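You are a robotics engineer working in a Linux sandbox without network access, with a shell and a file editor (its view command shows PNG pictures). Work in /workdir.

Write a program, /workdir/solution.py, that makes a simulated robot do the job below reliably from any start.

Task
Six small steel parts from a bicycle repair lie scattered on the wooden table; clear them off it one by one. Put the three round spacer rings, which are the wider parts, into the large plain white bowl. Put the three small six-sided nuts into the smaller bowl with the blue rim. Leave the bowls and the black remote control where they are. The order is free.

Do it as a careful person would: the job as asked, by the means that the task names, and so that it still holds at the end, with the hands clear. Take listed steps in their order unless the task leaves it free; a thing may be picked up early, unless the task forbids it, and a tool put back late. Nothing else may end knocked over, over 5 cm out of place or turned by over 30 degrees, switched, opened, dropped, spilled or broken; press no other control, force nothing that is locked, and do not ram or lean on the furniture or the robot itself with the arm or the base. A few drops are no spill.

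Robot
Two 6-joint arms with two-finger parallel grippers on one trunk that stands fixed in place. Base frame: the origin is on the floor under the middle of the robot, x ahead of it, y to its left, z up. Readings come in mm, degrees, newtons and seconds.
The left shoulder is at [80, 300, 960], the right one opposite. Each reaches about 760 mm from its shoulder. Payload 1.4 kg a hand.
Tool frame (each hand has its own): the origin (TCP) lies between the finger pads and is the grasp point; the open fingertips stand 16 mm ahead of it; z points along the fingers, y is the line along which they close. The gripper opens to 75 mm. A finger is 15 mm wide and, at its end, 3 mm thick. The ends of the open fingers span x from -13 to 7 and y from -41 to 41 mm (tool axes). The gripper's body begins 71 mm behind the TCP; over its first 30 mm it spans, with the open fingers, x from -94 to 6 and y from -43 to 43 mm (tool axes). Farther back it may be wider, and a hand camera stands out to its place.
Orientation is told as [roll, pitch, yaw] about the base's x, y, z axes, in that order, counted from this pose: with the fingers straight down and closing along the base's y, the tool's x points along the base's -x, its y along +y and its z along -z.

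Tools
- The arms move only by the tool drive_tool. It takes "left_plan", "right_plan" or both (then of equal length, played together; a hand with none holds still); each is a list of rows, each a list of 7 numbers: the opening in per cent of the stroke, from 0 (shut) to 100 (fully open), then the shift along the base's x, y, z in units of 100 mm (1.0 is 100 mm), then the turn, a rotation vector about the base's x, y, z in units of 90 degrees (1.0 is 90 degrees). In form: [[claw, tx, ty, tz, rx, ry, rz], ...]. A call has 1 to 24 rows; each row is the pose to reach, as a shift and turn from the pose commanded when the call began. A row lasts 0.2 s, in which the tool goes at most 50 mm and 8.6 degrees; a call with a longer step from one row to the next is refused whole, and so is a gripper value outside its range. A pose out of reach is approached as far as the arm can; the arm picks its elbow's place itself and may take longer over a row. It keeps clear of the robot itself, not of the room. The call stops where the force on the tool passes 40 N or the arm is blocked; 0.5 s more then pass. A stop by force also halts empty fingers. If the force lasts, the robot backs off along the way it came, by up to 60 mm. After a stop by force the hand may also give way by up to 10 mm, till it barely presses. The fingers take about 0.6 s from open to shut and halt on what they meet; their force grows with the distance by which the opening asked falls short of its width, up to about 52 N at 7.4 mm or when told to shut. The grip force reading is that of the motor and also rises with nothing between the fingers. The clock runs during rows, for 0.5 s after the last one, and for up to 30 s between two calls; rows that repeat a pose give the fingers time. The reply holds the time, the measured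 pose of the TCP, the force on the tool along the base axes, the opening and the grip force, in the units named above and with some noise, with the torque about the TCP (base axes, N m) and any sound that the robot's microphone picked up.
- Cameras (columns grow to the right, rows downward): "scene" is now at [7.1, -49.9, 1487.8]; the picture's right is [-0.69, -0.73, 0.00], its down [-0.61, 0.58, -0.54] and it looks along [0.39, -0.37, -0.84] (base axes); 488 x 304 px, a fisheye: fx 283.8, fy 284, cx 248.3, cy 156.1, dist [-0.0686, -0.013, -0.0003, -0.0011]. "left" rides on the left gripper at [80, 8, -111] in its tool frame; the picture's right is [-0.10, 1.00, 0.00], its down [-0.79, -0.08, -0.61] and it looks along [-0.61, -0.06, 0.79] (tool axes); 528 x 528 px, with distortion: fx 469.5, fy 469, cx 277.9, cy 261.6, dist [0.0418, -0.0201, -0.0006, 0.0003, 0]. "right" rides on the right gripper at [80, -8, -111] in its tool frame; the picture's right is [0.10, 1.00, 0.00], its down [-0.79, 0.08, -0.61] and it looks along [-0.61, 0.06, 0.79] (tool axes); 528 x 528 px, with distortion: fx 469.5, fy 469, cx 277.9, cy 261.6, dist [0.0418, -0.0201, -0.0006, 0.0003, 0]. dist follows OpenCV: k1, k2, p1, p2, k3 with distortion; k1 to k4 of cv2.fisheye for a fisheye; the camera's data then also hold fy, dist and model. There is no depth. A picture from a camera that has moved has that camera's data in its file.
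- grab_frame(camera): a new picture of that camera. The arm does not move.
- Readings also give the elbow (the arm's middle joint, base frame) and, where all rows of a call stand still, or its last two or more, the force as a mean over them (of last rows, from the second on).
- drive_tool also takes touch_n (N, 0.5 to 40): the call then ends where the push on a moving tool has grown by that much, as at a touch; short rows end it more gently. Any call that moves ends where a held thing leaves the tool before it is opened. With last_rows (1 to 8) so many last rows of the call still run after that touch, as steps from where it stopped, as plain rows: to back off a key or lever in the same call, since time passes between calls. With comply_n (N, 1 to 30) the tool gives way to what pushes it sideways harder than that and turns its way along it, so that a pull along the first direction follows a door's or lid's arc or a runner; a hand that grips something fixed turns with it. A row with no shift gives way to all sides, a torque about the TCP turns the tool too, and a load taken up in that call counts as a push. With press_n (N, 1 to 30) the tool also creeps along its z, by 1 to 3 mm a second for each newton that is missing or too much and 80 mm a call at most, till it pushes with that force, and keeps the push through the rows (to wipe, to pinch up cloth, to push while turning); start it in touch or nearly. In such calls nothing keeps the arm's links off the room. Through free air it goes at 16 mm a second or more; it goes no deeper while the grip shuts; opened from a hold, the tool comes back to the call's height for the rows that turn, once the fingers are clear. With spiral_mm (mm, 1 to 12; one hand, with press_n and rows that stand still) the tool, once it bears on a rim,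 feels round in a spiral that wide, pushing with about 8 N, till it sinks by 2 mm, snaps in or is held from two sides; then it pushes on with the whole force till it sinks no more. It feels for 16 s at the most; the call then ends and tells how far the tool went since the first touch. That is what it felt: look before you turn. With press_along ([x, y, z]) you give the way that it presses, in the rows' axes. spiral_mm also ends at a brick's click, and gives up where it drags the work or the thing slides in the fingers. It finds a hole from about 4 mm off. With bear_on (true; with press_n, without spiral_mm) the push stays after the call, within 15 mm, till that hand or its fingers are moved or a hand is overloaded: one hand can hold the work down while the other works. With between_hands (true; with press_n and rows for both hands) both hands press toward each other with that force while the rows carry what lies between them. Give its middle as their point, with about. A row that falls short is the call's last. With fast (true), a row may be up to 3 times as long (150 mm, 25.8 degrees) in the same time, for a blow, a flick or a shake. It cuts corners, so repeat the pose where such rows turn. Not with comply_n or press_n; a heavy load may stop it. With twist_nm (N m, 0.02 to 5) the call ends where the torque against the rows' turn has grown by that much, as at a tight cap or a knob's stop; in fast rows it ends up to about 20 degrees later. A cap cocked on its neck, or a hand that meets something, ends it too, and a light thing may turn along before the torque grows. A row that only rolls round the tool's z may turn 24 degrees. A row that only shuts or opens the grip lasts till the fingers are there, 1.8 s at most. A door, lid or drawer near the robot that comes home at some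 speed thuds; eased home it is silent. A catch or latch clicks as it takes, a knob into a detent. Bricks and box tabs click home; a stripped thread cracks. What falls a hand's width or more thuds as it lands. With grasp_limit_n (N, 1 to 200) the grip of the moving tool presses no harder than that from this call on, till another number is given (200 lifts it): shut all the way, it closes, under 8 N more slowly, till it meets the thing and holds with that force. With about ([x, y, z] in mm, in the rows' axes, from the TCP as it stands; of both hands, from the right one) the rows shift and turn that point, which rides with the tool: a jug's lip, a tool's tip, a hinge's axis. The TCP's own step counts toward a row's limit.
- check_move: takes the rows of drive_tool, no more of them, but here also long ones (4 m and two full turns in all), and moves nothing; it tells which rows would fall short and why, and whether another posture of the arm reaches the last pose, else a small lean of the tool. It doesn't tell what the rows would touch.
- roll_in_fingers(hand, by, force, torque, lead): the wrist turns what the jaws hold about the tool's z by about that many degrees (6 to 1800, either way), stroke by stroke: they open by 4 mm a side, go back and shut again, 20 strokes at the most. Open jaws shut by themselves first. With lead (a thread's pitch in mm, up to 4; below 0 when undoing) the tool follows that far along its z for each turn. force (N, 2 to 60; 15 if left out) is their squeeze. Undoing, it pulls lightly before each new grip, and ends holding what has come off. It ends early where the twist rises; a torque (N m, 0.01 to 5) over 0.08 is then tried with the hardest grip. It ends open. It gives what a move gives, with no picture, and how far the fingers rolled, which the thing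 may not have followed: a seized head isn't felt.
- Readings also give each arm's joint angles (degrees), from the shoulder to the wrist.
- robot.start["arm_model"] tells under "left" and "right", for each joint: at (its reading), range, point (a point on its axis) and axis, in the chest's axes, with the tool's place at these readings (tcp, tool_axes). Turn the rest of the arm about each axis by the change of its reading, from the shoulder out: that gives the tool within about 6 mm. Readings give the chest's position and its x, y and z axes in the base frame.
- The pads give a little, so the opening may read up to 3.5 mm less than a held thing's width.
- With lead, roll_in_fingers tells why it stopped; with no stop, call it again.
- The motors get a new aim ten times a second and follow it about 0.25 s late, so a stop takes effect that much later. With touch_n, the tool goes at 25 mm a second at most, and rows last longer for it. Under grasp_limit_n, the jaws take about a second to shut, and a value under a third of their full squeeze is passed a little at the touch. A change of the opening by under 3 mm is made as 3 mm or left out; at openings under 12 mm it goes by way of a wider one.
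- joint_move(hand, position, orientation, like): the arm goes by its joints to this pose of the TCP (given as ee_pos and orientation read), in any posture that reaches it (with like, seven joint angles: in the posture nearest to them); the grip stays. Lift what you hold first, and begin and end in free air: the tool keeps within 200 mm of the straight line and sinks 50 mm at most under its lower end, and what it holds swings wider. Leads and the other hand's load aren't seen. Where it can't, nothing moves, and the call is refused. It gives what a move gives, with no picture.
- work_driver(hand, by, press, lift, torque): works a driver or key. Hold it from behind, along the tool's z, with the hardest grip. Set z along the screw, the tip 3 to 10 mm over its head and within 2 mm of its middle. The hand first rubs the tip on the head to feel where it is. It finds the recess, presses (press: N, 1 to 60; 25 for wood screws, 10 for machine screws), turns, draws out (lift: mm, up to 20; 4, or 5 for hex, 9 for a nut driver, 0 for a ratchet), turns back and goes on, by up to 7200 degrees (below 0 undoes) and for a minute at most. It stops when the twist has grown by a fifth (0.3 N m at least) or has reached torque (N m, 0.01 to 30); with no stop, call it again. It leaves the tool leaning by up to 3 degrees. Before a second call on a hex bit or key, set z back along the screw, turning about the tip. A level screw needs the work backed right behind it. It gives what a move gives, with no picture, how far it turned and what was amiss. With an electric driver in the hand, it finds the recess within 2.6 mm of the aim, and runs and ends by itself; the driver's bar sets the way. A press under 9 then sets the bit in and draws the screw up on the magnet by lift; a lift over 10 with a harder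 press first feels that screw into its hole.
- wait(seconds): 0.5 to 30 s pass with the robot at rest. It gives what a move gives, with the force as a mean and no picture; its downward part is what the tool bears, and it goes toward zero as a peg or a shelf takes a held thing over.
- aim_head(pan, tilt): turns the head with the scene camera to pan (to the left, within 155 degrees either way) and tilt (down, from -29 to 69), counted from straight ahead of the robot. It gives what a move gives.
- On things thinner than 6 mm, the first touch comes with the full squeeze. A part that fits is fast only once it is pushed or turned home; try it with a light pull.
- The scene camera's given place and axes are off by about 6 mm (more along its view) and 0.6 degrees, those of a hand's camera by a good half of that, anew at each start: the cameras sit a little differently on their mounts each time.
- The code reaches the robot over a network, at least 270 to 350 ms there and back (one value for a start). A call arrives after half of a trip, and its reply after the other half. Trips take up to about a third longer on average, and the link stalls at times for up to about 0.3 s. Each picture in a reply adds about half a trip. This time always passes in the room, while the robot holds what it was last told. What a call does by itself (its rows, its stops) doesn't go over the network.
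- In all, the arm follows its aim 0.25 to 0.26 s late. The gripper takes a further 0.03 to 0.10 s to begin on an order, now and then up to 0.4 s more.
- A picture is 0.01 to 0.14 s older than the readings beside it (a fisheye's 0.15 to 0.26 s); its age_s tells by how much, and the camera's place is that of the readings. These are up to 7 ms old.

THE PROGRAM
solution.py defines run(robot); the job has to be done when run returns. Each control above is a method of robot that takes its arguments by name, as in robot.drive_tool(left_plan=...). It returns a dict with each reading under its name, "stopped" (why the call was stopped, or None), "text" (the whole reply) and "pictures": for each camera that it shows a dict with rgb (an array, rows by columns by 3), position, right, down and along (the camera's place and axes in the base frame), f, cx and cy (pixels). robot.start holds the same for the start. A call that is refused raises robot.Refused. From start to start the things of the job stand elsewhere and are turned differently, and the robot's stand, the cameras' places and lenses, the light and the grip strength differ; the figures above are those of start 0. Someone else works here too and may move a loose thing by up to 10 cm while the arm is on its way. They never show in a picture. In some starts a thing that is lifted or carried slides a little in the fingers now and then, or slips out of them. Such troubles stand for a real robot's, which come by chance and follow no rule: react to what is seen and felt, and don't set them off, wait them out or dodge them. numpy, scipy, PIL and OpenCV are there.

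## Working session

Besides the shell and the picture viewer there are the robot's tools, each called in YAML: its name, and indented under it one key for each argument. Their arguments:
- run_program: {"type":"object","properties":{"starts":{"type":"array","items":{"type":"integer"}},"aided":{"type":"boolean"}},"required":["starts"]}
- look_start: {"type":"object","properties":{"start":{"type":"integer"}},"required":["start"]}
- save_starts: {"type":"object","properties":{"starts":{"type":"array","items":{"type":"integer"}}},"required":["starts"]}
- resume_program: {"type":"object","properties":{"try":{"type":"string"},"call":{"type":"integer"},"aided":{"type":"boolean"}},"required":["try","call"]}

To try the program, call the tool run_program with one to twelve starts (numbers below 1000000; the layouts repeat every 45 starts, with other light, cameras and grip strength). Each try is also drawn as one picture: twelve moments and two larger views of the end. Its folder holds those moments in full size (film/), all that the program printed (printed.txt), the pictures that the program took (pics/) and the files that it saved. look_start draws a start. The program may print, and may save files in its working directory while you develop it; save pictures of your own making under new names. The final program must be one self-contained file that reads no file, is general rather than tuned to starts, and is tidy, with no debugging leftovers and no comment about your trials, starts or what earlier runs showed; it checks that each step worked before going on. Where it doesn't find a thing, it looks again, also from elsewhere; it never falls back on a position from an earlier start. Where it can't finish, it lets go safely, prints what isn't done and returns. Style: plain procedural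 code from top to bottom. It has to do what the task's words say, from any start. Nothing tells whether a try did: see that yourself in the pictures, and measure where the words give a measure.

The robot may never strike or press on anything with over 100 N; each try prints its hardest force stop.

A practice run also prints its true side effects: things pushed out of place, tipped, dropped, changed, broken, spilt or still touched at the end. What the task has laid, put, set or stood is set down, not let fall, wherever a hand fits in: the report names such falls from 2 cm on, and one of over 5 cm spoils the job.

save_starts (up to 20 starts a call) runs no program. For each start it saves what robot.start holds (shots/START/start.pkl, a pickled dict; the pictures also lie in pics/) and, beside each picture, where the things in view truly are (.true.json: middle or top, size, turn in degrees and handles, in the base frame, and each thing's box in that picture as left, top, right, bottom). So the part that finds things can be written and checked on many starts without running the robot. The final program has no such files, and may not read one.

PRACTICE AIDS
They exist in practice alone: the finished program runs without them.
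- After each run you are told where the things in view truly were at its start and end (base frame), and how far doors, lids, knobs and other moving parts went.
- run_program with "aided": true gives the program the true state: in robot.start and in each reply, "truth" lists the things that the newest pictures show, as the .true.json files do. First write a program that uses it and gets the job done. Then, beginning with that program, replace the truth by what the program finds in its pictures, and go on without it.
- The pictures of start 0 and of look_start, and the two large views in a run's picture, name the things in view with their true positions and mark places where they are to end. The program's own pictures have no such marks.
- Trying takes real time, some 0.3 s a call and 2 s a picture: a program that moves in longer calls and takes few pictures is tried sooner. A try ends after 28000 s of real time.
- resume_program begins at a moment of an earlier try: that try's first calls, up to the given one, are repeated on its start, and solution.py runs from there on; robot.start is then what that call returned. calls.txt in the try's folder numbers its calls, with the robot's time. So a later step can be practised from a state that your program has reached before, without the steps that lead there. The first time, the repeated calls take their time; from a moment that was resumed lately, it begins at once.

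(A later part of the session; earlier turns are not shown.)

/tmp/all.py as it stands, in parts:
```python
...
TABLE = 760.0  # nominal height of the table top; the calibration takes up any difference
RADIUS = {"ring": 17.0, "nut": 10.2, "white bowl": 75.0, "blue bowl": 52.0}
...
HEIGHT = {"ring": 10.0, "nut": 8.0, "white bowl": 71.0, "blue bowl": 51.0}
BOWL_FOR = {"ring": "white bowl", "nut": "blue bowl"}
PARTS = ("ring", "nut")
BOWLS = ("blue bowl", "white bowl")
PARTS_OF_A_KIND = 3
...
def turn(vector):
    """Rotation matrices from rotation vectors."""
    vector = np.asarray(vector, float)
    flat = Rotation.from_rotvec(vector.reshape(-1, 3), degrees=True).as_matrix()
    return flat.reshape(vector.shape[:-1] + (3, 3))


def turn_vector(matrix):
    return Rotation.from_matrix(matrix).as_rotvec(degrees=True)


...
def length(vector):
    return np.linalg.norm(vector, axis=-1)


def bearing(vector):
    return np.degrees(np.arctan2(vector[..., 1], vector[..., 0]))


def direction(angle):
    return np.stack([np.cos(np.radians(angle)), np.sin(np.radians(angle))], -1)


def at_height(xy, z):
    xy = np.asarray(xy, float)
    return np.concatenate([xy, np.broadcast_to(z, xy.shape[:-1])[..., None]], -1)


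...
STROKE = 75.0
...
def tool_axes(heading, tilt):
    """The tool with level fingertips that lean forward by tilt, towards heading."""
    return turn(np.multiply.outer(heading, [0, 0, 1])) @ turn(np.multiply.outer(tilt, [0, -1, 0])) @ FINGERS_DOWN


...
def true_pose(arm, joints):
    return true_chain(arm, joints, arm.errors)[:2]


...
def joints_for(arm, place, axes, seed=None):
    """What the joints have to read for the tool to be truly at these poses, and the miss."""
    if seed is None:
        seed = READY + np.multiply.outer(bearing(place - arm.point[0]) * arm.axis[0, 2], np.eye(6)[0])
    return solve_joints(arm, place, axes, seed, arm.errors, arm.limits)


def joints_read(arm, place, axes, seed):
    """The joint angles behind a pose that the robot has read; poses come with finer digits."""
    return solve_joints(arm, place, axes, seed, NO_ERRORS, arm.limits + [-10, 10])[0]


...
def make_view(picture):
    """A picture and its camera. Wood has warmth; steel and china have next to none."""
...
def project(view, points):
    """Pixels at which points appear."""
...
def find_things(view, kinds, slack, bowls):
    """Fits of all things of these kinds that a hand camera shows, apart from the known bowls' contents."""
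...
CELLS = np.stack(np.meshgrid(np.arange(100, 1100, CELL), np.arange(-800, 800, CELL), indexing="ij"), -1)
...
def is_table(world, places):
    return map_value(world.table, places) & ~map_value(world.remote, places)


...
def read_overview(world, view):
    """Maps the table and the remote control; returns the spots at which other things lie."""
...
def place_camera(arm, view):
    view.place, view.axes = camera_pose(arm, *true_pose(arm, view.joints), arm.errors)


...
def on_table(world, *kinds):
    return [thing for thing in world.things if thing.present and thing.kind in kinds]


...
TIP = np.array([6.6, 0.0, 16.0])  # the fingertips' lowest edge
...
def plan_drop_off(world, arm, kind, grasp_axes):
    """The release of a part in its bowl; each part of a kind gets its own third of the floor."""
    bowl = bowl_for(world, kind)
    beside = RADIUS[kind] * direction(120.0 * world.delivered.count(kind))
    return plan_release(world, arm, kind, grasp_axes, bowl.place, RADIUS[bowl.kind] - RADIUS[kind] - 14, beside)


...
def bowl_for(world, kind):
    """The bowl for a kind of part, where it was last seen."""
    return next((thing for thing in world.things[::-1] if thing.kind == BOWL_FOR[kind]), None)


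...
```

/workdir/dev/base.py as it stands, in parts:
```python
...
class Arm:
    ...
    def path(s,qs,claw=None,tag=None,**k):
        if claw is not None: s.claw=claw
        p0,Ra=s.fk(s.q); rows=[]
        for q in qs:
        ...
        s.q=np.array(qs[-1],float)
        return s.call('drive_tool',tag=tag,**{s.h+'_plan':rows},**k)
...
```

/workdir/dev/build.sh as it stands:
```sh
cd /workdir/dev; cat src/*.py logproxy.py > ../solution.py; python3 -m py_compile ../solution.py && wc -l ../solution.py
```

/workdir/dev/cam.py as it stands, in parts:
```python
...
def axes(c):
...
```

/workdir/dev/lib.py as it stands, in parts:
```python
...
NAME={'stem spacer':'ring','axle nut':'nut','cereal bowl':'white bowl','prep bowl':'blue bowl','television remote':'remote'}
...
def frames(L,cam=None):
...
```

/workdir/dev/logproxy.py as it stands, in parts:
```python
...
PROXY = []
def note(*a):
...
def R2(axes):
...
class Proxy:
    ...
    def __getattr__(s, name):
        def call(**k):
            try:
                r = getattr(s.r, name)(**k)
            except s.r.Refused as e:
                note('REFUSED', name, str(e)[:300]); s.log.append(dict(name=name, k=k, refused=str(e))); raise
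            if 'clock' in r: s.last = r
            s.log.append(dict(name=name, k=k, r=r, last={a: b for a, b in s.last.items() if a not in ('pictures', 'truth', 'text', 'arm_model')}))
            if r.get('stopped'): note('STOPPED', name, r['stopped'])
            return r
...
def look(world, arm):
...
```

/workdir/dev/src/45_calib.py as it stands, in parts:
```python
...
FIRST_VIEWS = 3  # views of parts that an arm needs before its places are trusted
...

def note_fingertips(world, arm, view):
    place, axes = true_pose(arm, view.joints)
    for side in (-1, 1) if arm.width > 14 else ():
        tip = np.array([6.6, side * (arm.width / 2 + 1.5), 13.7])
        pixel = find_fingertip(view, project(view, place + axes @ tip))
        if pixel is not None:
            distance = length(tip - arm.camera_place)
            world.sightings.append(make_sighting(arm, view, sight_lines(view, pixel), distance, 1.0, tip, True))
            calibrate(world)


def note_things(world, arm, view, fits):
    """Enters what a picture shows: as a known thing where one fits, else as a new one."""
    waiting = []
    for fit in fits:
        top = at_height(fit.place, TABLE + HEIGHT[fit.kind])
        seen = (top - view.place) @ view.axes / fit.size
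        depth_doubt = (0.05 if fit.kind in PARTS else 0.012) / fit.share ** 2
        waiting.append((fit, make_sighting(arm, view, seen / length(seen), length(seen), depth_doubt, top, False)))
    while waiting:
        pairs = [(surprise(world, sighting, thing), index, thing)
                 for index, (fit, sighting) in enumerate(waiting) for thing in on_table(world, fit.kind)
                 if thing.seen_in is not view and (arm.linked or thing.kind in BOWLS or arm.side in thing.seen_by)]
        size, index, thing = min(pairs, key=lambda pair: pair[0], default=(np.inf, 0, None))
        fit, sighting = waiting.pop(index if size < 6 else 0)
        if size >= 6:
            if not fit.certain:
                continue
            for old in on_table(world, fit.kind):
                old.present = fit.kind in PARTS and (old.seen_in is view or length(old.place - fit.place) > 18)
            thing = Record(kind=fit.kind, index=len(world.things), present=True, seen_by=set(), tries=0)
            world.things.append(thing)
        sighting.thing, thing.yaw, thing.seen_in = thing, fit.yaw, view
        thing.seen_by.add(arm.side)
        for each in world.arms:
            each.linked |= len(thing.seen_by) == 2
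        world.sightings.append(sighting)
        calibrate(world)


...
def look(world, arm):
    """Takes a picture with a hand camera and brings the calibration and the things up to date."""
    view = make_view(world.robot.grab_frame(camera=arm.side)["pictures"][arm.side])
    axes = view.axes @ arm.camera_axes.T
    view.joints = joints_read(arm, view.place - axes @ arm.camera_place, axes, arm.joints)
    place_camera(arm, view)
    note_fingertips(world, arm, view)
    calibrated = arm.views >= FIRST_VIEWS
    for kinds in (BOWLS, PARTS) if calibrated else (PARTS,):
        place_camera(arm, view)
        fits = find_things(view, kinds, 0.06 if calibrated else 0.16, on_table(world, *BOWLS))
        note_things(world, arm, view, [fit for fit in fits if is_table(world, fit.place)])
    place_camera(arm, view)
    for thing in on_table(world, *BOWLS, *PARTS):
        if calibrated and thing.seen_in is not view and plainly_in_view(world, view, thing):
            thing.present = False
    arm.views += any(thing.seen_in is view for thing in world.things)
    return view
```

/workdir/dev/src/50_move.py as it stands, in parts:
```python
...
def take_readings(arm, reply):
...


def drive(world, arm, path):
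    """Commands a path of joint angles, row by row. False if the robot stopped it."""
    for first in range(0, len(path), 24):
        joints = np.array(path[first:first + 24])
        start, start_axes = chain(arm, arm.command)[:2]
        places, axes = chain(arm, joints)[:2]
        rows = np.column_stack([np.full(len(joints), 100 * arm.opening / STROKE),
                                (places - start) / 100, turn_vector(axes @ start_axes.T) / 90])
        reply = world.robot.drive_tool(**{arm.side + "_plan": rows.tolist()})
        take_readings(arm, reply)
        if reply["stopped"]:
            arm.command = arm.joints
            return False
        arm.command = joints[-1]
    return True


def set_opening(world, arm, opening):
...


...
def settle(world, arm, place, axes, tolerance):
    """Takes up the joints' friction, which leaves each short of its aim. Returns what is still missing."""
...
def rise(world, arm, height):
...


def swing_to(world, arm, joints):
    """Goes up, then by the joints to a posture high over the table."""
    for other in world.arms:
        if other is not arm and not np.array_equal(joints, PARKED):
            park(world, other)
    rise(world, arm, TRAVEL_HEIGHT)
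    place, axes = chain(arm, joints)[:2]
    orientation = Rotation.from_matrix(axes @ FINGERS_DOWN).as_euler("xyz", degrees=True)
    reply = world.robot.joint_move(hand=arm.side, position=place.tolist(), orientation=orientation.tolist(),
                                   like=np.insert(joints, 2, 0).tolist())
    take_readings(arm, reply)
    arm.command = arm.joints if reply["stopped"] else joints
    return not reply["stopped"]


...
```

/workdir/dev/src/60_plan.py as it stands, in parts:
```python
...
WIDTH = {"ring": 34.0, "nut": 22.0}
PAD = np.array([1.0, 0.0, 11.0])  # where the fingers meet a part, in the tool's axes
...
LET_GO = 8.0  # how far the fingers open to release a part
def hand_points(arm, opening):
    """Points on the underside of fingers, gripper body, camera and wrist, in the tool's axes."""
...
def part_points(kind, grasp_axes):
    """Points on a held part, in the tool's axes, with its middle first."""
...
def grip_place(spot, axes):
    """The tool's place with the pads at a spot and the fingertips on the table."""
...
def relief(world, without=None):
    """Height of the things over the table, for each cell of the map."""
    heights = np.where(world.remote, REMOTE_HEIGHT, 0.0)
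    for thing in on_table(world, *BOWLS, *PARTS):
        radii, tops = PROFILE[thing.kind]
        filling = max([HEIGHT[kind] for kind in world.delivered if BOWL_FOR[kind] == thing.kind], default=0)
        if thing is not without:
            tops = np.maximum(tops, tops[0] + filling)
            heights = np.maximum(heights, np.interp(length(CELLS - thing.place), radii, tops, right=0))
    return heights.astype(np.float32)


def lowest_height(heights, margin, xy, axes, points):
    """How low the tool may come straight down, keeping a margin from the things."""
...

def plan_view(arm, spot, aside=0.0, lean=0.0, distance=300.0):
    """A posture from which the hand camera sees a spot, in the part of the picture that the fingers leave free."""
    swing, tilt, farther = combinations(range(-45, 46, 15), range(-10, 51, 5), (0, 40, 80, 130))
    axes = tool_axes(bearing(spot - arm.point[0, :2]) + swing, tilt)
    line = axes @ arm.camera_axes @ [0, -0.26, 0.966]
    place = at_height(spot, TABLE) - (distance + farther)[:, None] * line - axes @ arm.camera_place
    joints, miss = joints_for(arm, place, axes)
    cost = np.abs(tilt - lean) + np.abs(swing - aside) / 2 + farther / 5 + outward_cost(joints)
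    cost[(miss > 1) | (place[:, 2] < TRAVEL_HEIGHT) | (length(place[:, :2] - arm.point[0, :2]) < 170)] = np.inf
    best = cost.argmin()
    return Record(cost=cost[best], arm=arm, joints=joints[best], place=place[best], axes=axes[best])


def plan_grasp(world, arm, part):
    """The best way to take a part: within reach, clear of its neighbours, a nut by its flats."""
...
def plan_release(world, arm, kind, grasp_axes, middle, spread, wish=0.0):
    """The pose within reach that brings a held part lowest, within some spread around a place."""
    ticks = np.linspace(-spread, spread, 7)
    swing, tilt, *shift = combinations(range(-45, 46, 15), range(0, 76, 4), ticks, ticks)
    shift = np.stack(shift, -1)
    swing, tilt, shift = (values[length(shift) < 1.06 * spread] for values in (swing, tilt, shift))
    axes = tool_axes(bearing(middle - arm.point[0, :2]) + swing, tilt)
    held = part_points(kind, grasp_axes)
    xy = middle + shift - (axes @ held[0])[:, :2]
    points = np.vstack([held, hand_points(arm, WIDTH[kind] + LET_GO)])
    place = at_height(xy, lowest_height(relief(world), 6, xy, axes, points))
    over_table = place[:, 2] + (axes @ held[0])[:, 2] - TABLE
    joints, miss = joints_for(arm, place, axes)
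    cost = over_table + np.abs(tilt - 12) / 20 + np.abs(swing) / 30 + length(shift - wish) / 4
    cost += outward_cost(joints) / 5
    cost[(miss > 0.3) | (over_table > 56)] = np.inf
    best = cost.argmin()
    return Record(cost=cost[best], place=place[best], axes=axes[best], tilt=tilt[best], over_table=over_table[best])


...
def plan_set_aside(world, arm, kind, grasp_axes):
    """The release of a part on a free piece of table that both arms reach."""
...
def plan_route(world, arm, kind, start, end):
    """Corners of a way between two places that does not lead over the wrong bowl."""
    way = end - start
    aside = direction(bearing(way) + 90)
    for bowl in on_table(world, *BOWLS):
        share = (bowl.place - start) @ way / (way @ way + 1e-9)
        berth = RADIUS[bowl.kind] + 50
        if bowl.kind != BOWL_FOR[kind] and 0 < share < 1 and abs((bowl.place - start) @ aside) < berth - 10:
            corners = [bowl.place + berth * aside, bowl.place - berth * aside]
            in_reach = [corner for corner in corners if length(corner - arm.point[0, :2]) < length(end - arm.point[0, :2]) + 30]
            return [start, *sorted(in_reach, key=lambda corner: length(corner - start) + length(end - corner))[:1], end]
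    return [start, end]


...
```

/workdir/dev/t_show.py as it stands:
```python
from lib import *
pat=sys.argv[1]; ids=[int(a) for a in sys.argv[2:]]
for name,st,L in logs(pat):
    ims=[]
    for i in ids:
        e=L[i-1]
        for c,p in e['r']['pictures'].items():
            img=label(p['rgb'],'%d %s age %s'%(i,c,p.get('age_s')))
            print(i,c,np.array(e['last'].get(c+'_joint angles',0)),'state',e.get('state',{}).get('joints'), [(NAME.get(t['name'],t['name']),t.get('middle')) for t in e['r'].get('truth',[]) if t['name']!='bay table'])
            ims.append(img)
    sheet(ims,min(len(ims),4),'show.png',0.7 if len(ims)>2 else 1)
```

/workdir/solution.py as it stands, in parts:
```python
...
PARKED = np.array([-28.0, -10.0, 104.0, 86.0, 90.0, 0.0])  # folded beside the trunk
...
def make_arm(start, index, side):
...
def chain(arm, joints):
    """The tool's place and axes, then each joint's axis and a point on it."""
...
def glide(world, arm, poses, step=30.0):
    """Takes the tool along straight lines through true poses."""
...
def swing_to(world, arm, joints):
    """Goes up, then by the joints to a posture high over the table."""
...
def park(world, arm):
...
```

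```bash
cd /workdir/dev; cat > exp1.py <<'E'

def run(robot):
    np.set_printoptions(precision=1, suppress=True, linewidth=200, legacy='1.25')
    world = Record(robot=robot, things=[], sightings=[], delivered=[],
                   arms=[make_arm(robot.start, index, side) for index, side in enumerate(("right", "left"))])
    arm = world.arms[1]
    park(world, world.arms[0])
    A = np.array([24.3,55,32,75.1,93.3,13.7]); B = np.array([49.6,36.8,68.5,78.3,88.5,-0.8]); C = np.array([47.3,58,26,83,88.5,0])
    log = []
    def shots(tag, n):
        for k in range(n):
            p = robot.grab_frame(camera='left')['pictures']['left']; log.append((tag, k, p))
        r = robot.wait(seconds=2); p = robot.grab_frame(camera='left')['pictures']['left']; log.append((tag, 'wait', p))
    swing_to(world, arm, A); swing_to(world, arm, B); shots('A>B', 6)
    swing_to(world, arm, PARKED); swing_to(world, arm, C); shots('P>C', 6)
    swing_to(world, arm, B); shots('C>B', 5)
    glide(world, arm, [chain(arm, C)[:2]]); shots('glide C', 5)
    import pickle; pickle.dump((robot.start, log), open('exp.pkl', 'wb'))
E
cat src/[1-6]*.py exp1.py > ../solution.py
```

```text
(no output)
```

run_program:
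  starts: [36]
  aided: true

```text
start 36: the program ran to its end; ended at 36 s after 37 calls; force stops 0; side effects: none; picture: runs/011_start36/film.png
truly, at the start (base frame, mm): stem spacer middle [304.0, 287.0, 765.0], turned 175.0 degrees; cereal bowl middle [548.0, 59.0, 796.0], turned -67.0 degrees; stem spacer middle [355.0, 159.0, 765.0], turned 64.0 degrees; stem spacer middle [351.0, -41.0, 765.0], turned 76.0 degrees; axle nut middle [434.0, -304.0, 764.0], turned 88.0 degrees; prep bowl middle [464.0, -190.0, 786.0], turned -22.0 degrees; axle nut middle [267.0, -218.0, 764.0], turned -96.0 degrees; axle nut middle [315.0, -328.0, 764.0], turned 128.0 degrees
truly, at the end (base frame, mm): cereal bowl middle [548.0, 59.0, 796.0], turned -67.0 degrees; stem spacer middle [355.0, 159.0, 765.0], turned 64.0 degrees; stem spacer middle [351.0, -41.0, 765.0], turned 76.0 degrees; axle nut middle [434.0, -304.0, 764.0], turned 88.0 degrees; prep bowl middle [464.0, -190.0, 786.0], turned -22.0 degrees; axle nut middle [267.0, -218.0, 764.0], turned -96.0 degrees; axle nut middle [315.0, -328.0, 764.0], turned 128.0 degrees; bay table middle [628.0, -30.0, 380.0], turned 180.0 degrees; television remote middle [688.0, 200.0, 770.0], turned 180.0 degrees
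truly, parts that move: remote power button slides from 0 (shut) to 4 (open) mm: -0 at the start, -0 to -0 on the way, -0 at the end; remote channel button slides from 0 (shut) to 4 (open) mm: -0 at the start, -0 to -0 on the way, -0 at the end
```

```bash
cd /workdir/dev; sh build.sh; export OMP_NUM_THREADS=1 OPENBLAS_NUM_THREADS=1; cat ../runs/011_start36/calls.txt | tr '\n' ';'; cat > t_exp1.py <<'E'
from lib import *
st,log=pickle.load(open(sys.argv[1]+'/exp.pkl','rb'))
arm=make_arm(st,1,'left'); arm.errors=np.array([2.2,-0.4,1.9,-3.1,2.4,1.2,-0.2,-1.,-0.1,4.3,4.4,-2.6,1.,-0.8,-0.1,1.5])
for tag,k,p in log:
    v=make_view(p); axes=v.axes@arm.camera_axes.T
    v.joints=joints_read(arm,v.place-axes@arm.camera_place,axes,np.array([48,45,50,80,88,0.]))
    place_camera(arm,v)
    f=find_things(v,PARTS,0.16,[])
    f=sorted(f,key=lambda f:length(f.place-[351,-41]))[:1]
    print(tag,k,p['age_s'],v.joints,'tilt %.1f'%(180-v.joints[1:4].sum()),[(x.place,project(v,at_height(x.place,770))) for x in f])
E
python3 t_exp1.py ../runs/011_start36
```

```text
1003 ../solution.py
1 1.6 s joint_move;2 3.2 s joint_move;3 4.7 s joint_move;4 5.0 s grab_frame;5 5.5 s grab_frame;6 6.0 s grab_frame;7 6.5 s grab_frame;8 6.9 s grab_frame;9 7.4 s grab_frame;10 10.4 s wait;11 10.8 s grab_frame;12 12.9 s joint_move;13 14.8 s joint_move;14 15.2 s grab_frame;15 15.7 s grab_frame;16 16.2 s grab_frame;17 16.7 s grab_frame;18 17.2 s grab_frame;19 17.7 s grab_frame;20 20.7 s wait;21 21.1 s grab_frame;22 22.8 s joint_move;23 23.1 s grab_frame;24 23.6 s grab_frame;25 24.1 s grab_frame;26 24.6 s grab_frame;27 25.1 s grab_frame;28 28.1 s wait;29 28.5 s grab_frame;30 30.5 s drive_tool;31 30.8 s grab_frame;32 31.3 s grab_frame;33 31.8 s grab_frame;34 32.3 s grab_frame;35 32.8 s grab_frame;36 35.8 s wait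;37 36.1 s grab_frame;A>B 0 0.046 [49.7 36.2 69.7 77.8 88.4 -0.6] tilt -3.7 [(array([370.5, -57.7]), array([319.5, 231.5]))]
A>B 1 0.024 [49.6 36.2 69.2 77.8 88.4 -0.6] tilt -3.2 [(array([353.3, -36.8]), array([316.6, 190.4]))]
A>B 2 0.048 [49.6 36.2 69.1 77.8 88.4 -0.6] tilt -3.2 [(array([352.9, -36.3]), array([316.5, 189.3]))]
A>B 3 0.029 [49.6 36.2 69.1 77.8 88.4 -0.6] tilt -3.1 [(array([352.9, -36.3]), array([316.4, 189.2]))]
A>B 4 0.043 [49.6 36.2 69.1 77.8 88.4 -0.6] tilt -3.1 [(array([352.9, -36.3]), array([316.4, 189.1]))]
A>B 5 0.044 [49.6 36.2 69.1 77.8 88.4 -0.6] tilt -3.1 [(array([352.8, -36.2]), array([316.4, 188.9]))]
A>B wait 0.034 [49.6 36.2 69.  77.8 88.4 -0.6] tilt -3.1 [(array([352.9, -36.4]), array([316.1, 188.6]))]
P>C 0 0.023 [47.5 57.  25.7 83.1 88.6 -0.1] tilt 14.2 []
P>C 1 0.047 [47.5 57.  25.7 83.1 88.6 -0.1] tilt 14.2 []
P>C 2 0.025 [47.5 57.  25.6 83.2 88.6 -0.1] tilt 14.2 [(array([ 446. , -177.4]), array([257.3, 138.9]))]
P>C 3 0.033 [47.5 56.9 25.8 83.1 88.6 -0.1] tilt 14.2 []
P>C 4 0.03 [47.5 57.  25.8 83.1 88.6 -0.1] tilt 14.1 []
P>C 5 0.031 [47.5 57.  25.7 83.1 88.6 -0.1] tilt 14.1 []
P>C wait 0.021 [47.4 57.  25.8 83.1 88.6 -0.1] tilt 14.1 []
C>B 0 0.019 [49.3 37.6 69.7 77.9 88.9 -0.9] tilt -5.1 [(array([353.7, -41.8]), array([306.8, 218.4]))]
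C>B 1 0.043 [49.4 37.5 69.3 77.7 88.9 -0.9] tilt -4.6 [(array([350.9, -38.6]), array([305.8, 206.1]))]
C>B 2 0.044 [49.4 37.5 69.3 77.7 88.9 -0.9] tilt -4.6 [(array([350.9, -38.6]), array([305.9, 206. ]))]
C>B 3 0.022 [49.4 37.5 69.3 77.7 88.9 -0.9] tilt -4.6 [(array([350.9, -38.6]), array([305.9, 205.8]))]
C>B 4 0.023 [49.4 37.5 69.3 77.7 88.9 -0.9] tilt -4.5 [(array([350.9, -38.6]), array([305.9, 205.7]))]
C>B wait 0.049 [49.4 37.5 69.2 77.8 88.9 -0.9] tilt -4.5 [(array([351. , -38.6]), array([306.1, 204.7]))]
glide C 0 0.027 [47.5 58.6 23.9 84.3 88.5 -0. ] tilt 13.1 [(array([ 438.6, -174.3]), array([252.8, 143.1]))]
glide C 1 0.028 [47.4 58.5 24.6 84.2 88.5 -0. ] tilt 12.7 []
glide C 2 0.042 [47.4 58.5 24.5 84.2 88.5 -0. ] tilt 12.7 []
glide C 3 0.033 [47.4 58.5 24.6 84.2 88.5 -0. ] tilt 12.7 []
glide C 4 0.034 [47.4 58.5 24.6 84.2 88.5 -0. ] tilt 12.7 []
glide C wait 0.048 [47.4 58.5 24.7 84.1 88.5 -0. ] tilt 12.7 [(array([ 446.2, -179.4]), array([257.8, 158.5]))]
```

```bash
cd /workdir/dev; export OMP_NUM_THREADS=1 OPENBLAS_NUM_THREADS=1; cat layouts.py | head -30; cat > t_far.py <<'E'
from lib import *
def layout(n):
    st=pickle.load(open('/workdir/shots/%d/start.pkl'%n,'rb')); T={}
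    for f in glob.glob('/workdir/shots/%d/**/*.true.json'%n,recursive=True):
        j=json.load(open(f)); j=j if isinstance(j,list) else j.get('things',j)
        for t in j:
            if t['name'] in NAME: T[(NAME[t['name']],tuple(t['centre'][:2]))]=t
    return st,T
def fake(st,T):
    w=Record(things=[],delivered=[],arms=[make_arm(st,k,s) for k,s in enumerate(('right','left'))],remote=np.zeros(CELLS.shape[:2],bool),table=np.ones(CELLS.shape[:2],bool))
    for (k,p),t in T.items():
        if k!='remote': w.things.append(Record(kind=k,place=np.array(p),present=True,yaw=t['yaw'],index=len(w.things)))
    return w
if __name__=='__main__':
    st,T=layout(25); w=fake(st,T); a=w.arms[1]
    print(a.point,a.limits.T,st['arm_model']['left']['range'],a.tcp)
    for n in range(45):
        st,T=layout(n); w=fake(st,T); out=[]
        for b in on_table(w,*BOWLS):
            d=[length(b.place-a.point[0,:2]) for a in w.arms]
            if min(d)>640: out.append((b.kind,b.place,round(min(d))))
        for b in on_table(w,*PARTS):
            d=[length(b.place-a.point[0,:2]) for a in w.arms]
            if min(d)>640: out.append((b.kind,b.place,round(min(d))))
        if out: print(n,out)
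E
python3 t_far.py
```

```text
import json,pickle,glob,numpy as np
for s in list(range(48))+[90,91]:
    th={}
    for c in ('scene','right','left'):
        for t in json.load(open(f'shots/{s}/pics/000_{c}.true.json'))['things']:
            th[(t['name'],tuple(t['centre']))]=t
    d=pickle.load(open(f'shots/{s}/start.pkl','rb'))
    out=[]
    for n in ('cereal bowl','prep bowl','stem spacer','axle nut'):
        out.append(n[:4]+' '+' '.join('(%d,%d)'%t['centre'][:2].__class__(t['centre'][:2])[0:2].__class__(t['centre'][:2]) if 0 else '(%d,%d)'%tuple(t['centre'][:2]) for (m,_),t in th.items() if m==n))
    others=[(t['name'],t['centre']) for t in th.values() if t['name'] not in ('cereal bowl','prep bowl','stem spacer','axle nut')]
    sizes={(t['name'][:4],tuple(t['size']),t['foot_top_z'][0]) for t in th.values()}
    print(s,' | '.join(out),others,d['head pan, tilt'])
    if s<6 or s>44: print('    ',sorted(sizes), d['left_ee_pos'],d['right_ee_pos'])
[[  60.1  300.2  919. ]
 [  78.1  309.   959.9]
 [ 103.5  321.4 1222.4]
 [ 327.1  430.9 1263.2]
 [ 362.8  448.4 1189.4]
 [ 327.4  431.4 1153.9]] [[-146.  -86.   22.  -86.    4. -116.]
 [ 171.  116.  173.   86.  176.  116.]] [[-148.0, 173.0], [-88.0, 118.0], [0.0, 0.0], [2.0, 175.0], [-88.0, 88.0], [2.0, 178.0], [-118.0, 118.0]] [ 283.3  432.8 1022.9]
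0 [('blue bowl', array([ 718., -260.]), 659)]
1 [('white bowl', array([673.,   3.]), 681)]
3 [('white bowl', array([695.,  36.]), 688), ('blue bowl', array([ 809., -145.]), 765)]
5 [('white bowl', array([705., -43.]), 694)]
9 [('white bowl', array([673., 107.]), 643), ('blue bowl', array([708., -61.]), 691)]
10 [('white bowl', array([692.,  43.]), 682), ('ring', array([712., 241.]), 655)]
11 [('white bowl', array([707., -30.]), 701), ('blue bowl', array([ 745., -246.]), 687)]
12 [('white bowl', array([732.,  40.]), 721), ('blue bowl', array([ 774., -203.]), 721)]
13 [('white bowl', array([691., 162.]), 646)]
15 [('white bowl', array([741., -11.]), 740)]
16 [('white bowl', array([677.,  40.]), 670), ('blue bowl', array([ 708., -194.]), 657)]
18 [('white bowl', array([710., 217.]), 655), ('blue bowl', array([768.,  11.]), 765)]
19 [('blue bowl', array([772., -75.]), 747)]
23 [('white bowl', array([675., 101.]), 646)]
25 [('white bowl', array([765.,  69.]), 742), ('nut', array([ 763., -321.]), 703)]
26 [('blue bowl', array([703., -60.]), 686)]
28 [('blue bowl', array([678., -90.]), 653)]
31 [('blue bowl', array([726., -87.]), 699)]
32 [('white bowl', array([719., 128.]), 681)]
33 [('white bowl', array([704., 259.]), 645)]
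34 [('white bowl', array([699.,  65.]), 681)]
35 [('blue bowl', array([646., -17.]), 651)]
38 [('blue bowl', array([ 706., -373.]), 650)]
```

```bash
cd /workdir/dev; export OMP_NUM_THREADS=1 OPENBLAS_NUM_THREADS=1; cat > /tmp/t.py <<'E'
import sys; sys.path.insert(0,'/workdir/dev')
from t_far import *
import lib
src=open('/tmp/all.py').read()
for n,kind in ((25,'ring'),(15,'ring'),(12,'ring'),(11,'ring'),(5,'ring'),(3,'nut'),(18,'nut'),(19,'nut'),(12,'nut'),(31,'nut')):
    st,T=layout(n); w=fake(st,T); b=bowl_for(w,kind)
    arm=min(w.arms,key=lambda a:length(b.place-a.point[0,:2]))
    for gt in (10,30,45):
        g=tool_axes(0.,float(gt))
        r=plan_drop_off(w,arm,kind,g)
        print(n,kind,'d %.0f'%length(b.place-arm.point[0,:2]),'grasp tilt',gt,'cost %.1f over %.1f tilt %.0f'%(r.cost,r.over_table,r.tilt),end=' | ')
    print()
st,T=layout(25); w=fake(st,T); arm=w.arms[1]
for tilt in range(40,91,5):
    out=[]
    for z in (780,800,820):
        r=np.arange(600,820.); ax=np.broadcast_to(tool_axes(0.,float(tilt)),(len(r),3,3))
        tip=np.column_stack([arm.point[0,0]+r,0*r+arm.point[0,1],0*r+z])
        j,m=joints_for(arm,tip-ax@TIP,ax); out.append(r[m<0.3].max())
    print(tilt,out,j[m<0.3][-1])
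E
python3 /tmp/t.py; grep -m3 -A0 "w6" ../runs/010_start25/notes.txt
```

```text
25 ring d 742 grasp tilt 10 cost 61.2 over 54.4 tilt 64 | 25 ring d 742 grasp tilt 30 cost 61.8 over 54.9 tilt 64 | 25 ring d 742 grasp tilt 45 cost 59.4 over 52.6 tilt 64 | 
15 ring d 740 grasp tilt 10 cost 61.2 over 54.4 tilt 64 | 15 ring d 740 grasp tilt 30 cost 60.0 over 53.2 tilt 64 | 15 ring d 740 grasp tilt 45 cost 59.4 over 52.6 tilt 64 | 
12 ring d 721 grasp tilt 10 cost 53.2 over 49.5 tilt 64 | 12 ring d 721 grasp tilt 30 cost 51.9 over 48.2 tilt 64 | 12 ring d 721 grasp tilt 45 cost 51.3 over 47.6 tilt 64 | 
11 ring d 701 grasp tilt 10 cost 45.6 over 42.8 tilt 56 | 11 ring d 701 grasp tilt 30 cost 44.3 over 41.5 tilt 56 | 11 ring d 701 grasp tilt 45 cost 43.7 over 41.0 tilt 56 | 
5 ring d 694 grasp tilt 10 cost 42.0 over 35.6 tilt 56 | 5 ring d 694 grasp tilt 30 cost 40.7 over 34.3 tilt 56 | 5 ring d 694 grasp tilt 45 cost 40.2 over 33.8 tilt 56 | 
3 nut d 765 grasp tilt 10 cost 62.6 over 52.6 tilt 68 | 3 nut d 765 grasp tilt 30 cost 61.1 over 51.1 tilt 68 | 3 nut d 765 grasp tilt 45 cost 60.3 over 50.4 tilt 68 | 
18 nut d 765 grasp tilt 10 cost 60.8 over 52.6 tilt 68 | 18 nut d 765 grasp tilt 30 cost 59.3 over 51.1 tilt 68 | 18 nut d 765 grasp tilt 45 cost 58.5 over 50.4 tilt 68 | 
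19 nut d 747 grasp tilt 10 cost 51.9 over 46.6 tilt 68 | 19 nut d 747 grasp tilt 30 cost 50.5 over 45.1 tilt 68 | 19 nut d 747 grasp tilt 45 cost 49.7 over 44.4 tilt 68 | 
12 nut d 721 grasp tilt 10 cost 40.8 over 38.1 tilt 60 | 12 nut d 721 grasp tilt 30 cost 39.3 over 36.6 tilt 60 | 12 nut d 721 grasp tilt 45 cost 38.6 over 36.0 tilt 60 | 
31 nut d 699 grasp tilt 10 cost 36.4 over 31.0 tilt 56 | 31 nut d 699 grasp tilt 30 cost 34.9 over 29.5 tilt 56 | 31 nut d 699 grasp tilt 45 cost 35.4 over 31.2 tilt 56 | 
40 [np.float64(659.0), np.float64(656.0), np.float64(653.0)] [-0.  75.8 22.5 41.7 90.  -0. ]
45 [np.float64(679.0), np.float64(677.0), np.float64(675.0)] [-0.  77.4 22.  35.6 90.  -0. ]
50 [np.float64(698.0), np.float64(697.0), np.float64(695.0)] [-0.  78.9 22.  29.1 90.  -0. ]
55 [np.float64(716.0), np.float64(715.0), np.float64(714.0)] [-0.  80.6 22.  22.4 90.  -0. ]
60 [np.float64(731.0), np.float64(731.0), np.float64(731.0)] [-0.  82.4 22.  15.5 90.  -0. ]
65 [np.float64(745.0), np.float64(746.0), np.float64(746.0)] [-0.  84.4 22.   8.5 90.  -0. ]
70 [np.float64(756.0), np.float64(758.0), np.float64(758.0)] [-0.  85.8 23.4  0.8 90.  -0. ]
75 [np.float64(765.0), np.float64(767.0), np.float64(769.0)] [-0.  88.7 22.  -5.7 90.  -0. ]
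80 [np.float64(771.0), np.float64(774.0), np.float64(776.0)] [ -0.   90.2  23.7 -13.9  90.   -0. ]
85 [np.float64(774.0), np.float64(778.0), np.float64(781.0)] [ -0.   92.7  23.5 -21.3  90.   -0. ]
90 [np.float64(775.0), np.float64(779.0), np.float64(783.0)] [ -0.   95.2  23.5 -28.7  90.   -0. ]
  19 look left seen ['r3', 'w6'] NEW w6 [768.2  49.6]
--
  83 look right seen ['r3', 'r5', 'w6']
  85 look right seen ['r4', 'w6', 'n8'] NEW n8 [ 594.2 -130.6]
```

```bash
cd /workdir/dev; export OMP_NUM_THREADS=1 OPENBLAS_NUM_THREADS=1; python3 - <<'E'
import pickle
st,L=pickle.load(open('/workdir/runs/010_start25/log.pkl','rb'))
import numpy as np
from lib import *
# other person's moves over the whole log
prev=None
pickle.dump((st,L[:420]),open('/workdir/runs/010_start25/log.pkl','wb'))
held=[]
for i,c,p,e in frames(L):
    for t in e['r'].get('truth',[]):
        if NAME.get(t['name']) in BOWLS: held.append((NAME[t['name']],tuple(t['centre'])))
print(set(held))
E
rm -rf ../runs/010_start25/pics; python3 t_show.py 010_start25 22 34 36 38 40 42 44 53 | cut -c1-100
```

```text
{('blue bowl', (815.0, -202.0, 786.0)), ('white bowl', (765.0, 69.0, 796.0))}
22 right [ 7.4 47.2  0.  55.  41.9 89.1 -2.3] state [ 7.3 47.2 55.1 41.8 88.9 -2.4] [('ring', None),
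34 right [ 6.6 49.8  0.  53.4 42.3 89.6 -4.5] state [ 6.5 49.8 53.5 42.2 89.4 -4.6] [('ring', None),
36 right [ 6.5 80.   0.  25.5  4.3 89.  -4.5] state [ 6.6 81.  24.6  5.  89.  -4.5] [('ring', None),
38 right [ 6.6 48.8  0.  54.7 40.9 89.1 -4.6] state [ 6.6 48.8 54.9 40.8 89.1 -4.6] [('ring', None),
40 right [ 7.2 83.   0.  19.8  6.7 89.6 -4.2] state [ 7.2 84.  17.8  8.  89.6 -4.2] [('ring', None),
42 right [ 6.8 49.3  0.  53.1 41.7 89.1 -4.5] state [ 6.7 49.3 53.2 41.7 89.1 -4.6] [('ring', None),
44 right [ 6.6 80.9  0.  23.9  4.1 89.1 -4.6] state [ 6.6 81.2 23.7  5.4 89.  -4.6] [('ring', None),
53 right [ 5.7 53.8  0.  40.6 69.7 89.2 -4.5] state [ 5.6 53.6 41.7 69.2 89.2 -4.5] [('ring', None),
```

View /workdir/view/show.png

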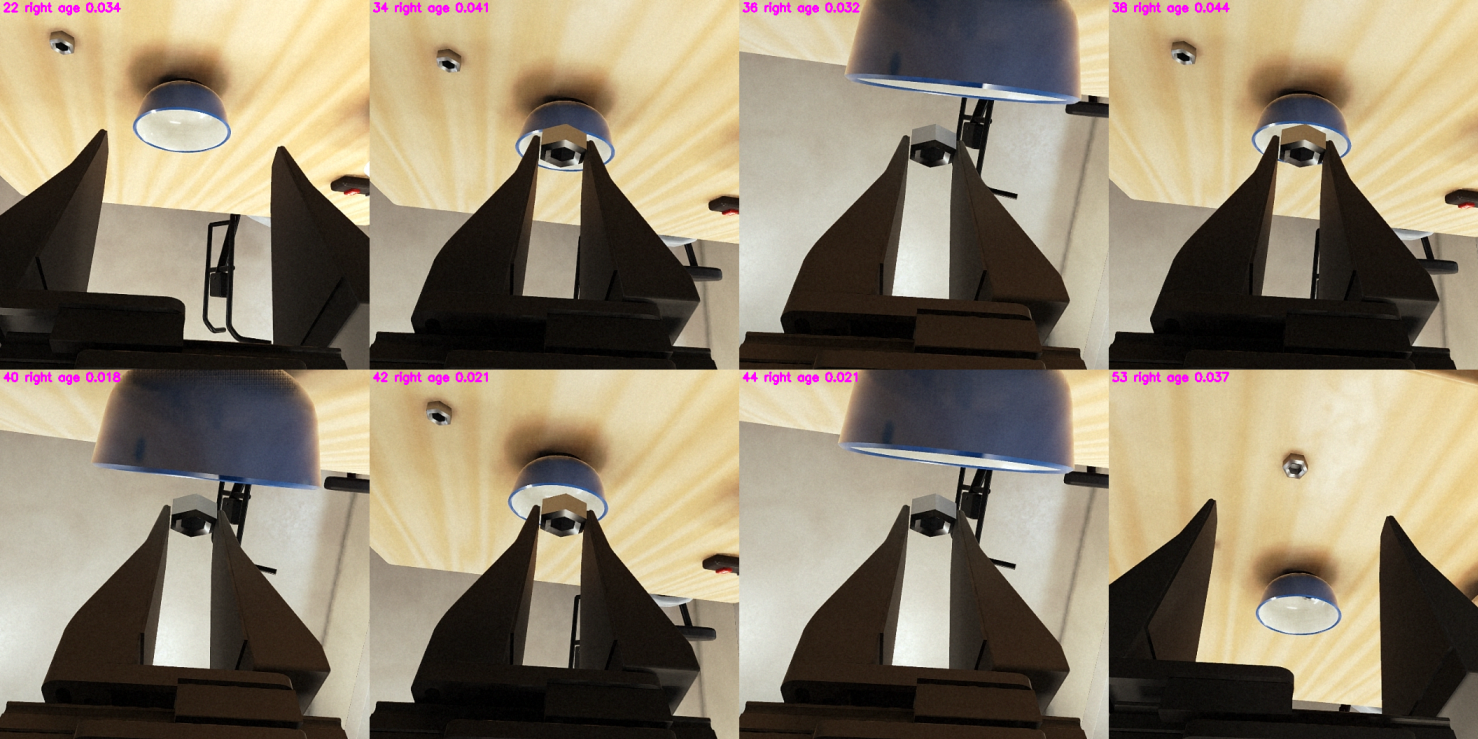

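```bash
cd /workdir/dev; python3 - <<'E'
import re
def sub(f,a,b):
    s=open(f).read(); assert s.count(a)==1,(f,a,s.count(a)); open(f,'w').write(s.replace(a,b))
# look: wait, mask held part
sub('src/45_calib.py','''    view = make_view(world.robot.grab_frame(camera=arm.side)["pictures"][arm.side])
''','''    take_readings(arm, world.robot.wait(seconds=0.8))  # the hand swings for a moment after a move
    view = make_view(world.robot.grab_frame(camera=arm.side)["pictures"][arm.side])
''')
sub('src/45_calib.py','''    note_fingertips(world, arm, view)
    calibrated''','''    if arm.opening:
        note_fingertips(world, arm, view)
    else:
        cover_held_part(arm, view)
    calibrated''')
sub('src/45_calib.py','''def note_things(''','''def cover_held_part(arm, view):
    place, axes = true_pose(arm, view.joints)
    column, row = project(view, place + axes @ PAD)
    radius = view.focal[0] * (arm.width / 2 + 7) / length(PAD - arm.camera_place)
    rows, columns = np.indices(view.free.shape)
    view.free &= np.hypot(rows - row, columns - column) > radius


def note_things(''')
# moves
sub('src/50_move.py','''        reply = world.robot.drive_tool(**{arm.side + "_plan": rows.tolist()})
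        take_readings(arm, reply)
        if reply["stopped"]:
            arm.command = arm.joints
            return False
        arm.command = joints[-1]
    return True
''','''        if not move(world, arm, joints[-1], world.robot.drive_tool, **{arm.side + "_plan": rows.tolist()}):
            return False
    return True
''')
sub('src/50_move.py','''def drive(''','''def move(world, arm, goal, control, **arguments):
    """Calls a control that takes an arm to these joint angles. False if it is refused or stopped."""
    try:
        reply = control(**arguments)
    except world.robot.Refused:
        return False
    take_readings(arm, reply)
    arm.command = arm.joints if reply["stopped"] else goal
    return not reply["stopped"]


def drive(''')
sub('src/50_move.py','''    reply = world.robot.joint_move(hand=arm.side, position=place.tolist(), orientation=orientation.tolist(),
                                   like=np.insert(joints, 2, 0).tolist())
    take_readings(arm, reply)
    arm.command = arm.joints if reply["stopped"] else joints
    return not reply["stopped"]
''','''    return move(world, arm, joints, world.robot.joint_move, hand=arm.side, position=place.tolist(),
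                orientation=orientation.tolist(), like=np.insert(joints, 2, 0).tolist())
''')
# plans
sub('src/60_plan.py','''    for thing in on_table(world, *BOWLS, *PARTS):
        radii''','''    for thing in known_bowls(world) + on_table(world, *PARTS):
        radii''')
sub('src/60_plan.py','''def plan_view(arm, spot, aside=0.0, lean=0.0, distance=300.0):''','''def plan_view(arm, spot, height=0.0, aside=0.0, lean=0.0, distance=300.0):''')
sub('src/60_plan.py','''[0, -0.26, 0.966]
    place = at_height(spot, TABLE)''','''[0, -0.31, 0.95]
    place = at_height(spot, TABLE + height)''')
sub('src/60_plan.py','''range(-45, 46, 15), range(0, 76, 4), ticks, ticks)''','''range(-45, 46, 15), [*range(0, 48, 4), *range(48, 76, 2)], ticks, ticks)''')
sub('src/60_plan.py','lowest_height(relief(world), 6, xy','lowest_height(relief(world), 5, xy')
sub('src/60_plan.py','over_table > 56','over_table > 59')
sub('src/60_plan.py','''    for bowl in on_table(world, *BOWLS):
        share''','''    for bowl in known_bowls(world):
        share''')
open('src/60_plan.py','a').write('''

def known_bowls(world):
    return [bowl for bowl in (bowl_for(world, kind) for kind in PARTS) if bowl is not None]
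''')
sub('logproxy.py','''        def call(**k):
''','''        def call(**k):
            if len(s.log) > 520: raise RuntimeError('too many calls')
''')
E
cat > src/70_job.py <<'E'


# ---------------------------------------------------------------- looking around

def look_at(world, arms, spot, **wishes):
    """Looks at a spot with whichever of these arms sees it best."""
    plan = min((plan_view(arm, spot, **wishes) for arm in arms), key=lambda plan: plan.cost)
    return np.isfinite(plan.cost) and swing_to(world, plan.arm, plan.joints) and look(world, plan.arm)


def overview(world):
    """Spots at which the head camera sees something, with the arms out of its way."""
    for arm in world.arms:
        park(world, arm)
    return read_overview(world, make_view(world.robot.grab_frame(camera="scene")["pictures"]["scene"]))


def first_views(world, arm, spots):
    """Looks at the nearest parts from several sides, so that the calibration can begin."""
    wishes = [dict(aside=-30, distance=340), dict(aside=30), dict(lean=25)]
    for spot in sorted(spots, key=lambda spot: length(spot - arm.point[0, :2])):
        before = -1
        while before < arm.views < FIRST_VIEWS:
            before = arm.views
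            look_at(world, [arm], spot, **wishes[arm.views])


def inspect(world, spots):
    """Looks closely at each spot that no known thing accounts for, then at the bowls with both arms."""
    for spot in spots:
        if not any(length(spot - thing.place) < RADIUS[thing.kind] + 25 for thing in on_table(world, *BOWLS, *PARTS)):
            look_at(world, world.arms, spot, height=20)
    for arm in world.arms:
        for bowl in known_bowls(world):
            if arm.side not in bowl.seen_by:
                look_at(world, [arm], bowl.place, height=HEIGHT[bowl.kind])


def sweep(world):
    """Searches the table within reach with the hand cameras, beginning behind the bowls."""
    spots = [bowl.place + (RADIUS[bowl.kind] + 40) * direction(bearing(bowl.place) + swing)
             for bowl in known_bowls(world) for swing in (-50, 50)]
    spots += [spot for spot in CELLS[30::60, 40::80].swapaxes(0, 1).reshape(-1, 2) if is_table(world, spot)
              and min(length(spot - arm.point[0, :2]) for arm in world.arms) < 720]
    for spot in spots:
        if all_found(world):
            break
        look_at(world, world.arms, spot, distance=360)


def all_found(world):
    return all(on_table(world, BOWL_FOR[kind]) and
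               len(on_table(world, kind)) + world.delivered.count(kind) >= PARTS_OF_A_KIND for kind in PARTS)


# ---------------------------------------------------------------- moving one part

def holds(arm, kind):
    return arm.opening == 0 and WIDTH[kind] - 9 < arm.width < WIDTH[kind] + 2


def pick(world, arm, part):
    """Comes down on a part in stages, looking at each. Returns the grasp if the part is held."""
    grasp = plan_grasp(world, arm, part)
    if not np.isfinite(grasp.cost):
        return None
    arm.opening = grasp.opening
    for heights, step in (((100, 55), 30), ((14,), 15)):
        poses = [(grip_place(part.place, grasp.axes) + [0, 0, height], grasp.axes) for height in heights]
        arrived = glide(world, arm, poses, step)
        look(world, arm)
        if not (arrived and part.present):
            return None
    target = grip_place(part.place, grasp.axes)
    glide(world, arm, [(target, grasp.axes)], 8)
    settle(world, arm, target - [0, 0, 1], grasp.axes, 1.8)
    look(world, arm)
    missing = grip_place(part.place, grasp.axes) - true_pose(arm, arm.joints)[0]
    note("pick", arm.side, part.kind, part.place, "missing", missing, "present", part.present, grasp.cost, grasp.opening, R2(grasp.axes))
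    if not part.present or length(missing[:2]) > 5 or missing[2] < -4.5:
        return None
    set_opening(world, arm, 0.0)
    note("width", arm.width)
    return grasp if holds(arm, part.kind) else None


def carry(world, arm, kind, grasp, goal):
    """Takes a held part to a pose, or as low over it as is safe. False if it is lost on the way."""
    start, start_axes = true_pose(arm, arm.command)
    corners = np.array(plan_route(world, arm, kind, start[:2], goal.place[:2]))
    marks = np.r_[0, np.cumsum(length(np.diff(corners, axis=0)) + 1e-6)]
    swing = turn_vector(goal.axes @ start_axes.T)
    share = np.linspace(0, 1, int(max(marks[-1] / 24, length(swing) / 5.5)) + 2)
    xy = np.column_stack([np.interp(share * marks[-1], marks, values) for values in corners.T])
    axes = turn(np.outer(share, swing)) @ start_axes
    points = np.vstack([part_points(kind, grasp.axes), hand_points(arm, WIDTH[kind])])
    heights = np.full(len(share), lowest_height(relief(world), 24, xy, axes, points).max() + 16)
    heights = np.maximum(heights, start[2] + share * (goal.place[2] - start[2]))
    return glide(world, arm, zip(at_height(xy, heights), axes)) and holds(arm, kind)


def approach_bowl(world, arm, kind, grasp):
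    """Carries a part to its bowl and makes sure where that stands. Returns the release."""
    release = plan_drop_off(world, arm, kind, grasp.axes)
    if not np.isfinite(release.cost):
        return None
    wishes = [dict(distance=260), dict(distance=340, aside=30), dict(distance=380, aside=-30)]
    for wish in wishes if release.tilt > 35 else [None] + wishes:  # a steep hand sees the rim from over the release
        bowl = bowl_for(world, kind)
        goal = plan_view(arm, bowl.place, HEIGHT[bowl.kind], **wish) if wish else release
        if not (np.isfinite(goal.cost) and carry(world, arm, kind, grasp, goal)):
            return None
        view = look(world, arm)
        if bowl_for(world, kind).seen_in is view:
            release = plan_drop_off(world, arm, kind, grasp.axes)
            if not np.isfinite(release.cost):
                return None
            there = length(release.place[:2] - goal.place[:2]) < 15
            return release if there or carry(world, arm, kind, grasp, release) else None
    return None


def set_down(world, arm, kind, release):
    """Lowers a held part to its release and lets go. True if it was held until there."""
    above = at_height(release.place[:2], true_pose(arm, arm.command)[0][2]), release.axes
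    glide(world, arm, [above, (release.place, release.axes)], 12)
    if not holds(arm, kind):
        return False
    missing = settle(world, arm, release.place, release.axes, 3.0)
    note("release", release.over_table, R2(release.axes), "missing", missing, "width", arm.width, PEEK(arm, kind))
    set_opening(world, arm, max(arm.width, WIDTH[kind] - 4) + LET_GO)
    glide(world, arm, [above], 15)
    return True


def choose_arm(world, part):
    """The arm that best takes a part: one that also reaches its bowl, else one that can pass it on."""
    grasps = [plan_grasp(world, arm, part) for arm in world.arms]
    axes = [grasp.axes if np.isfinite(grasp.cost) else tool_axes(0.0, 12.0) for grasp in grasps]
    releases = np.array([plan_drop_off(world, arm, part.kind, each).cost for arm, each in zip(world.arms, axes)])
    costs = [grasp.cost for grasp in grasps] + 2 * np.minimum(releases, 200 + releases.min())
    note("options", part.kind, part.index, part.place, costs, releases)
    return world.arms[costs.argmin()] if np.isfinite(costs.min()) else None


def deliver(world, part):
    """One try at bringing a part into its bowl, or to where the other arm can take it on."""
    kind, arm = part.kind, choose_arm(world, part)
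    part.tries += 1
    if arm is None:
        return
    grasp = look_at(world, [arm], part.place) and part.present and pick(world, arm, part)
    if grasp:
        part.present = False
        release = approach_bowl(world, arm, kind, grasp)
        if release and set_down(world, arm, kind, release):
            world.delivered.append(kind)
        elif holds(arm, kind):
            release = plan_set_aside(world, arm, kind, grasp.axes)
            if carry(world, arm, kind, grasp, release):
                set_down(world, arm, kind, release)
        else:
            note("LOST", kind, true_pose(arm, arm.joints)[0])
    elif arm.opening == 0:
        set_opening(world, arm, WIDTH[kind] + 8)
    rise(world, arm, TABLE + 100)
    arm.opening = STROKE


# ---------------------------------------------------------------- the job

def next_part(world):
    parts = [part for part in on_table(world, *PARTS) if part.tries < 3 and len(on_table(world, *BOWLS)) == 2]
    return min(parts, key=lambda part: (part.tries, part.kind, part.place[0]), default=None)


def run(robot):
    world = Record(robot=robot, things=[], sightings=[], delivered=[],
                   arms=[make_arm(robot.start, index, side) for index, side in enumerate(("right", "left"))])
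    robot.aim_head(pan=0, tilt=55)
    spots = overview(world)
    for arm in world.arms:
        first_views(world, arm, spots)
    tries, sweeps = 20, 2
    while tries:
        inspect(world, spots)
        if sweeps and next_part(world) is None and not all_found(world):
            sweeps -= 1
            sweep(world)
        if next_part(world) is None:
            break
        while tries and next_part(world) is not None:
            tries -= 1
            deliver(world, next_part(world))
        spots = overview(world)
    for arm in world.arms:
        park(world, arm)
    print("delivered", world.delivered, [(t.kind, t.place) for t in on_table(world, *PARTS)])
E
cat >> logproxy.py <<'E'

def PEEK(arm, kind):
    p = PROXY[0]
    if 'truth' not in p.start or true_pose(arm, arm.joints)[0][2] < TABLE + 28: return ''
    tr = p.r.grab_frame(camera=arm.side).get('truth', [])
    place, axes = true_pose(arm, arm.joints); pad = place + axes @ PAD
    c = [np.array(t['centre']) for t in tr if t['name'] in ('stem spacer', 'axle nut')]
    return 'pad %s true %s' % (pad, min(c, key=lambda c: length(c - pad))) if c else ''
E
sh build.sh
```

```text
1036 ../solution.py
```

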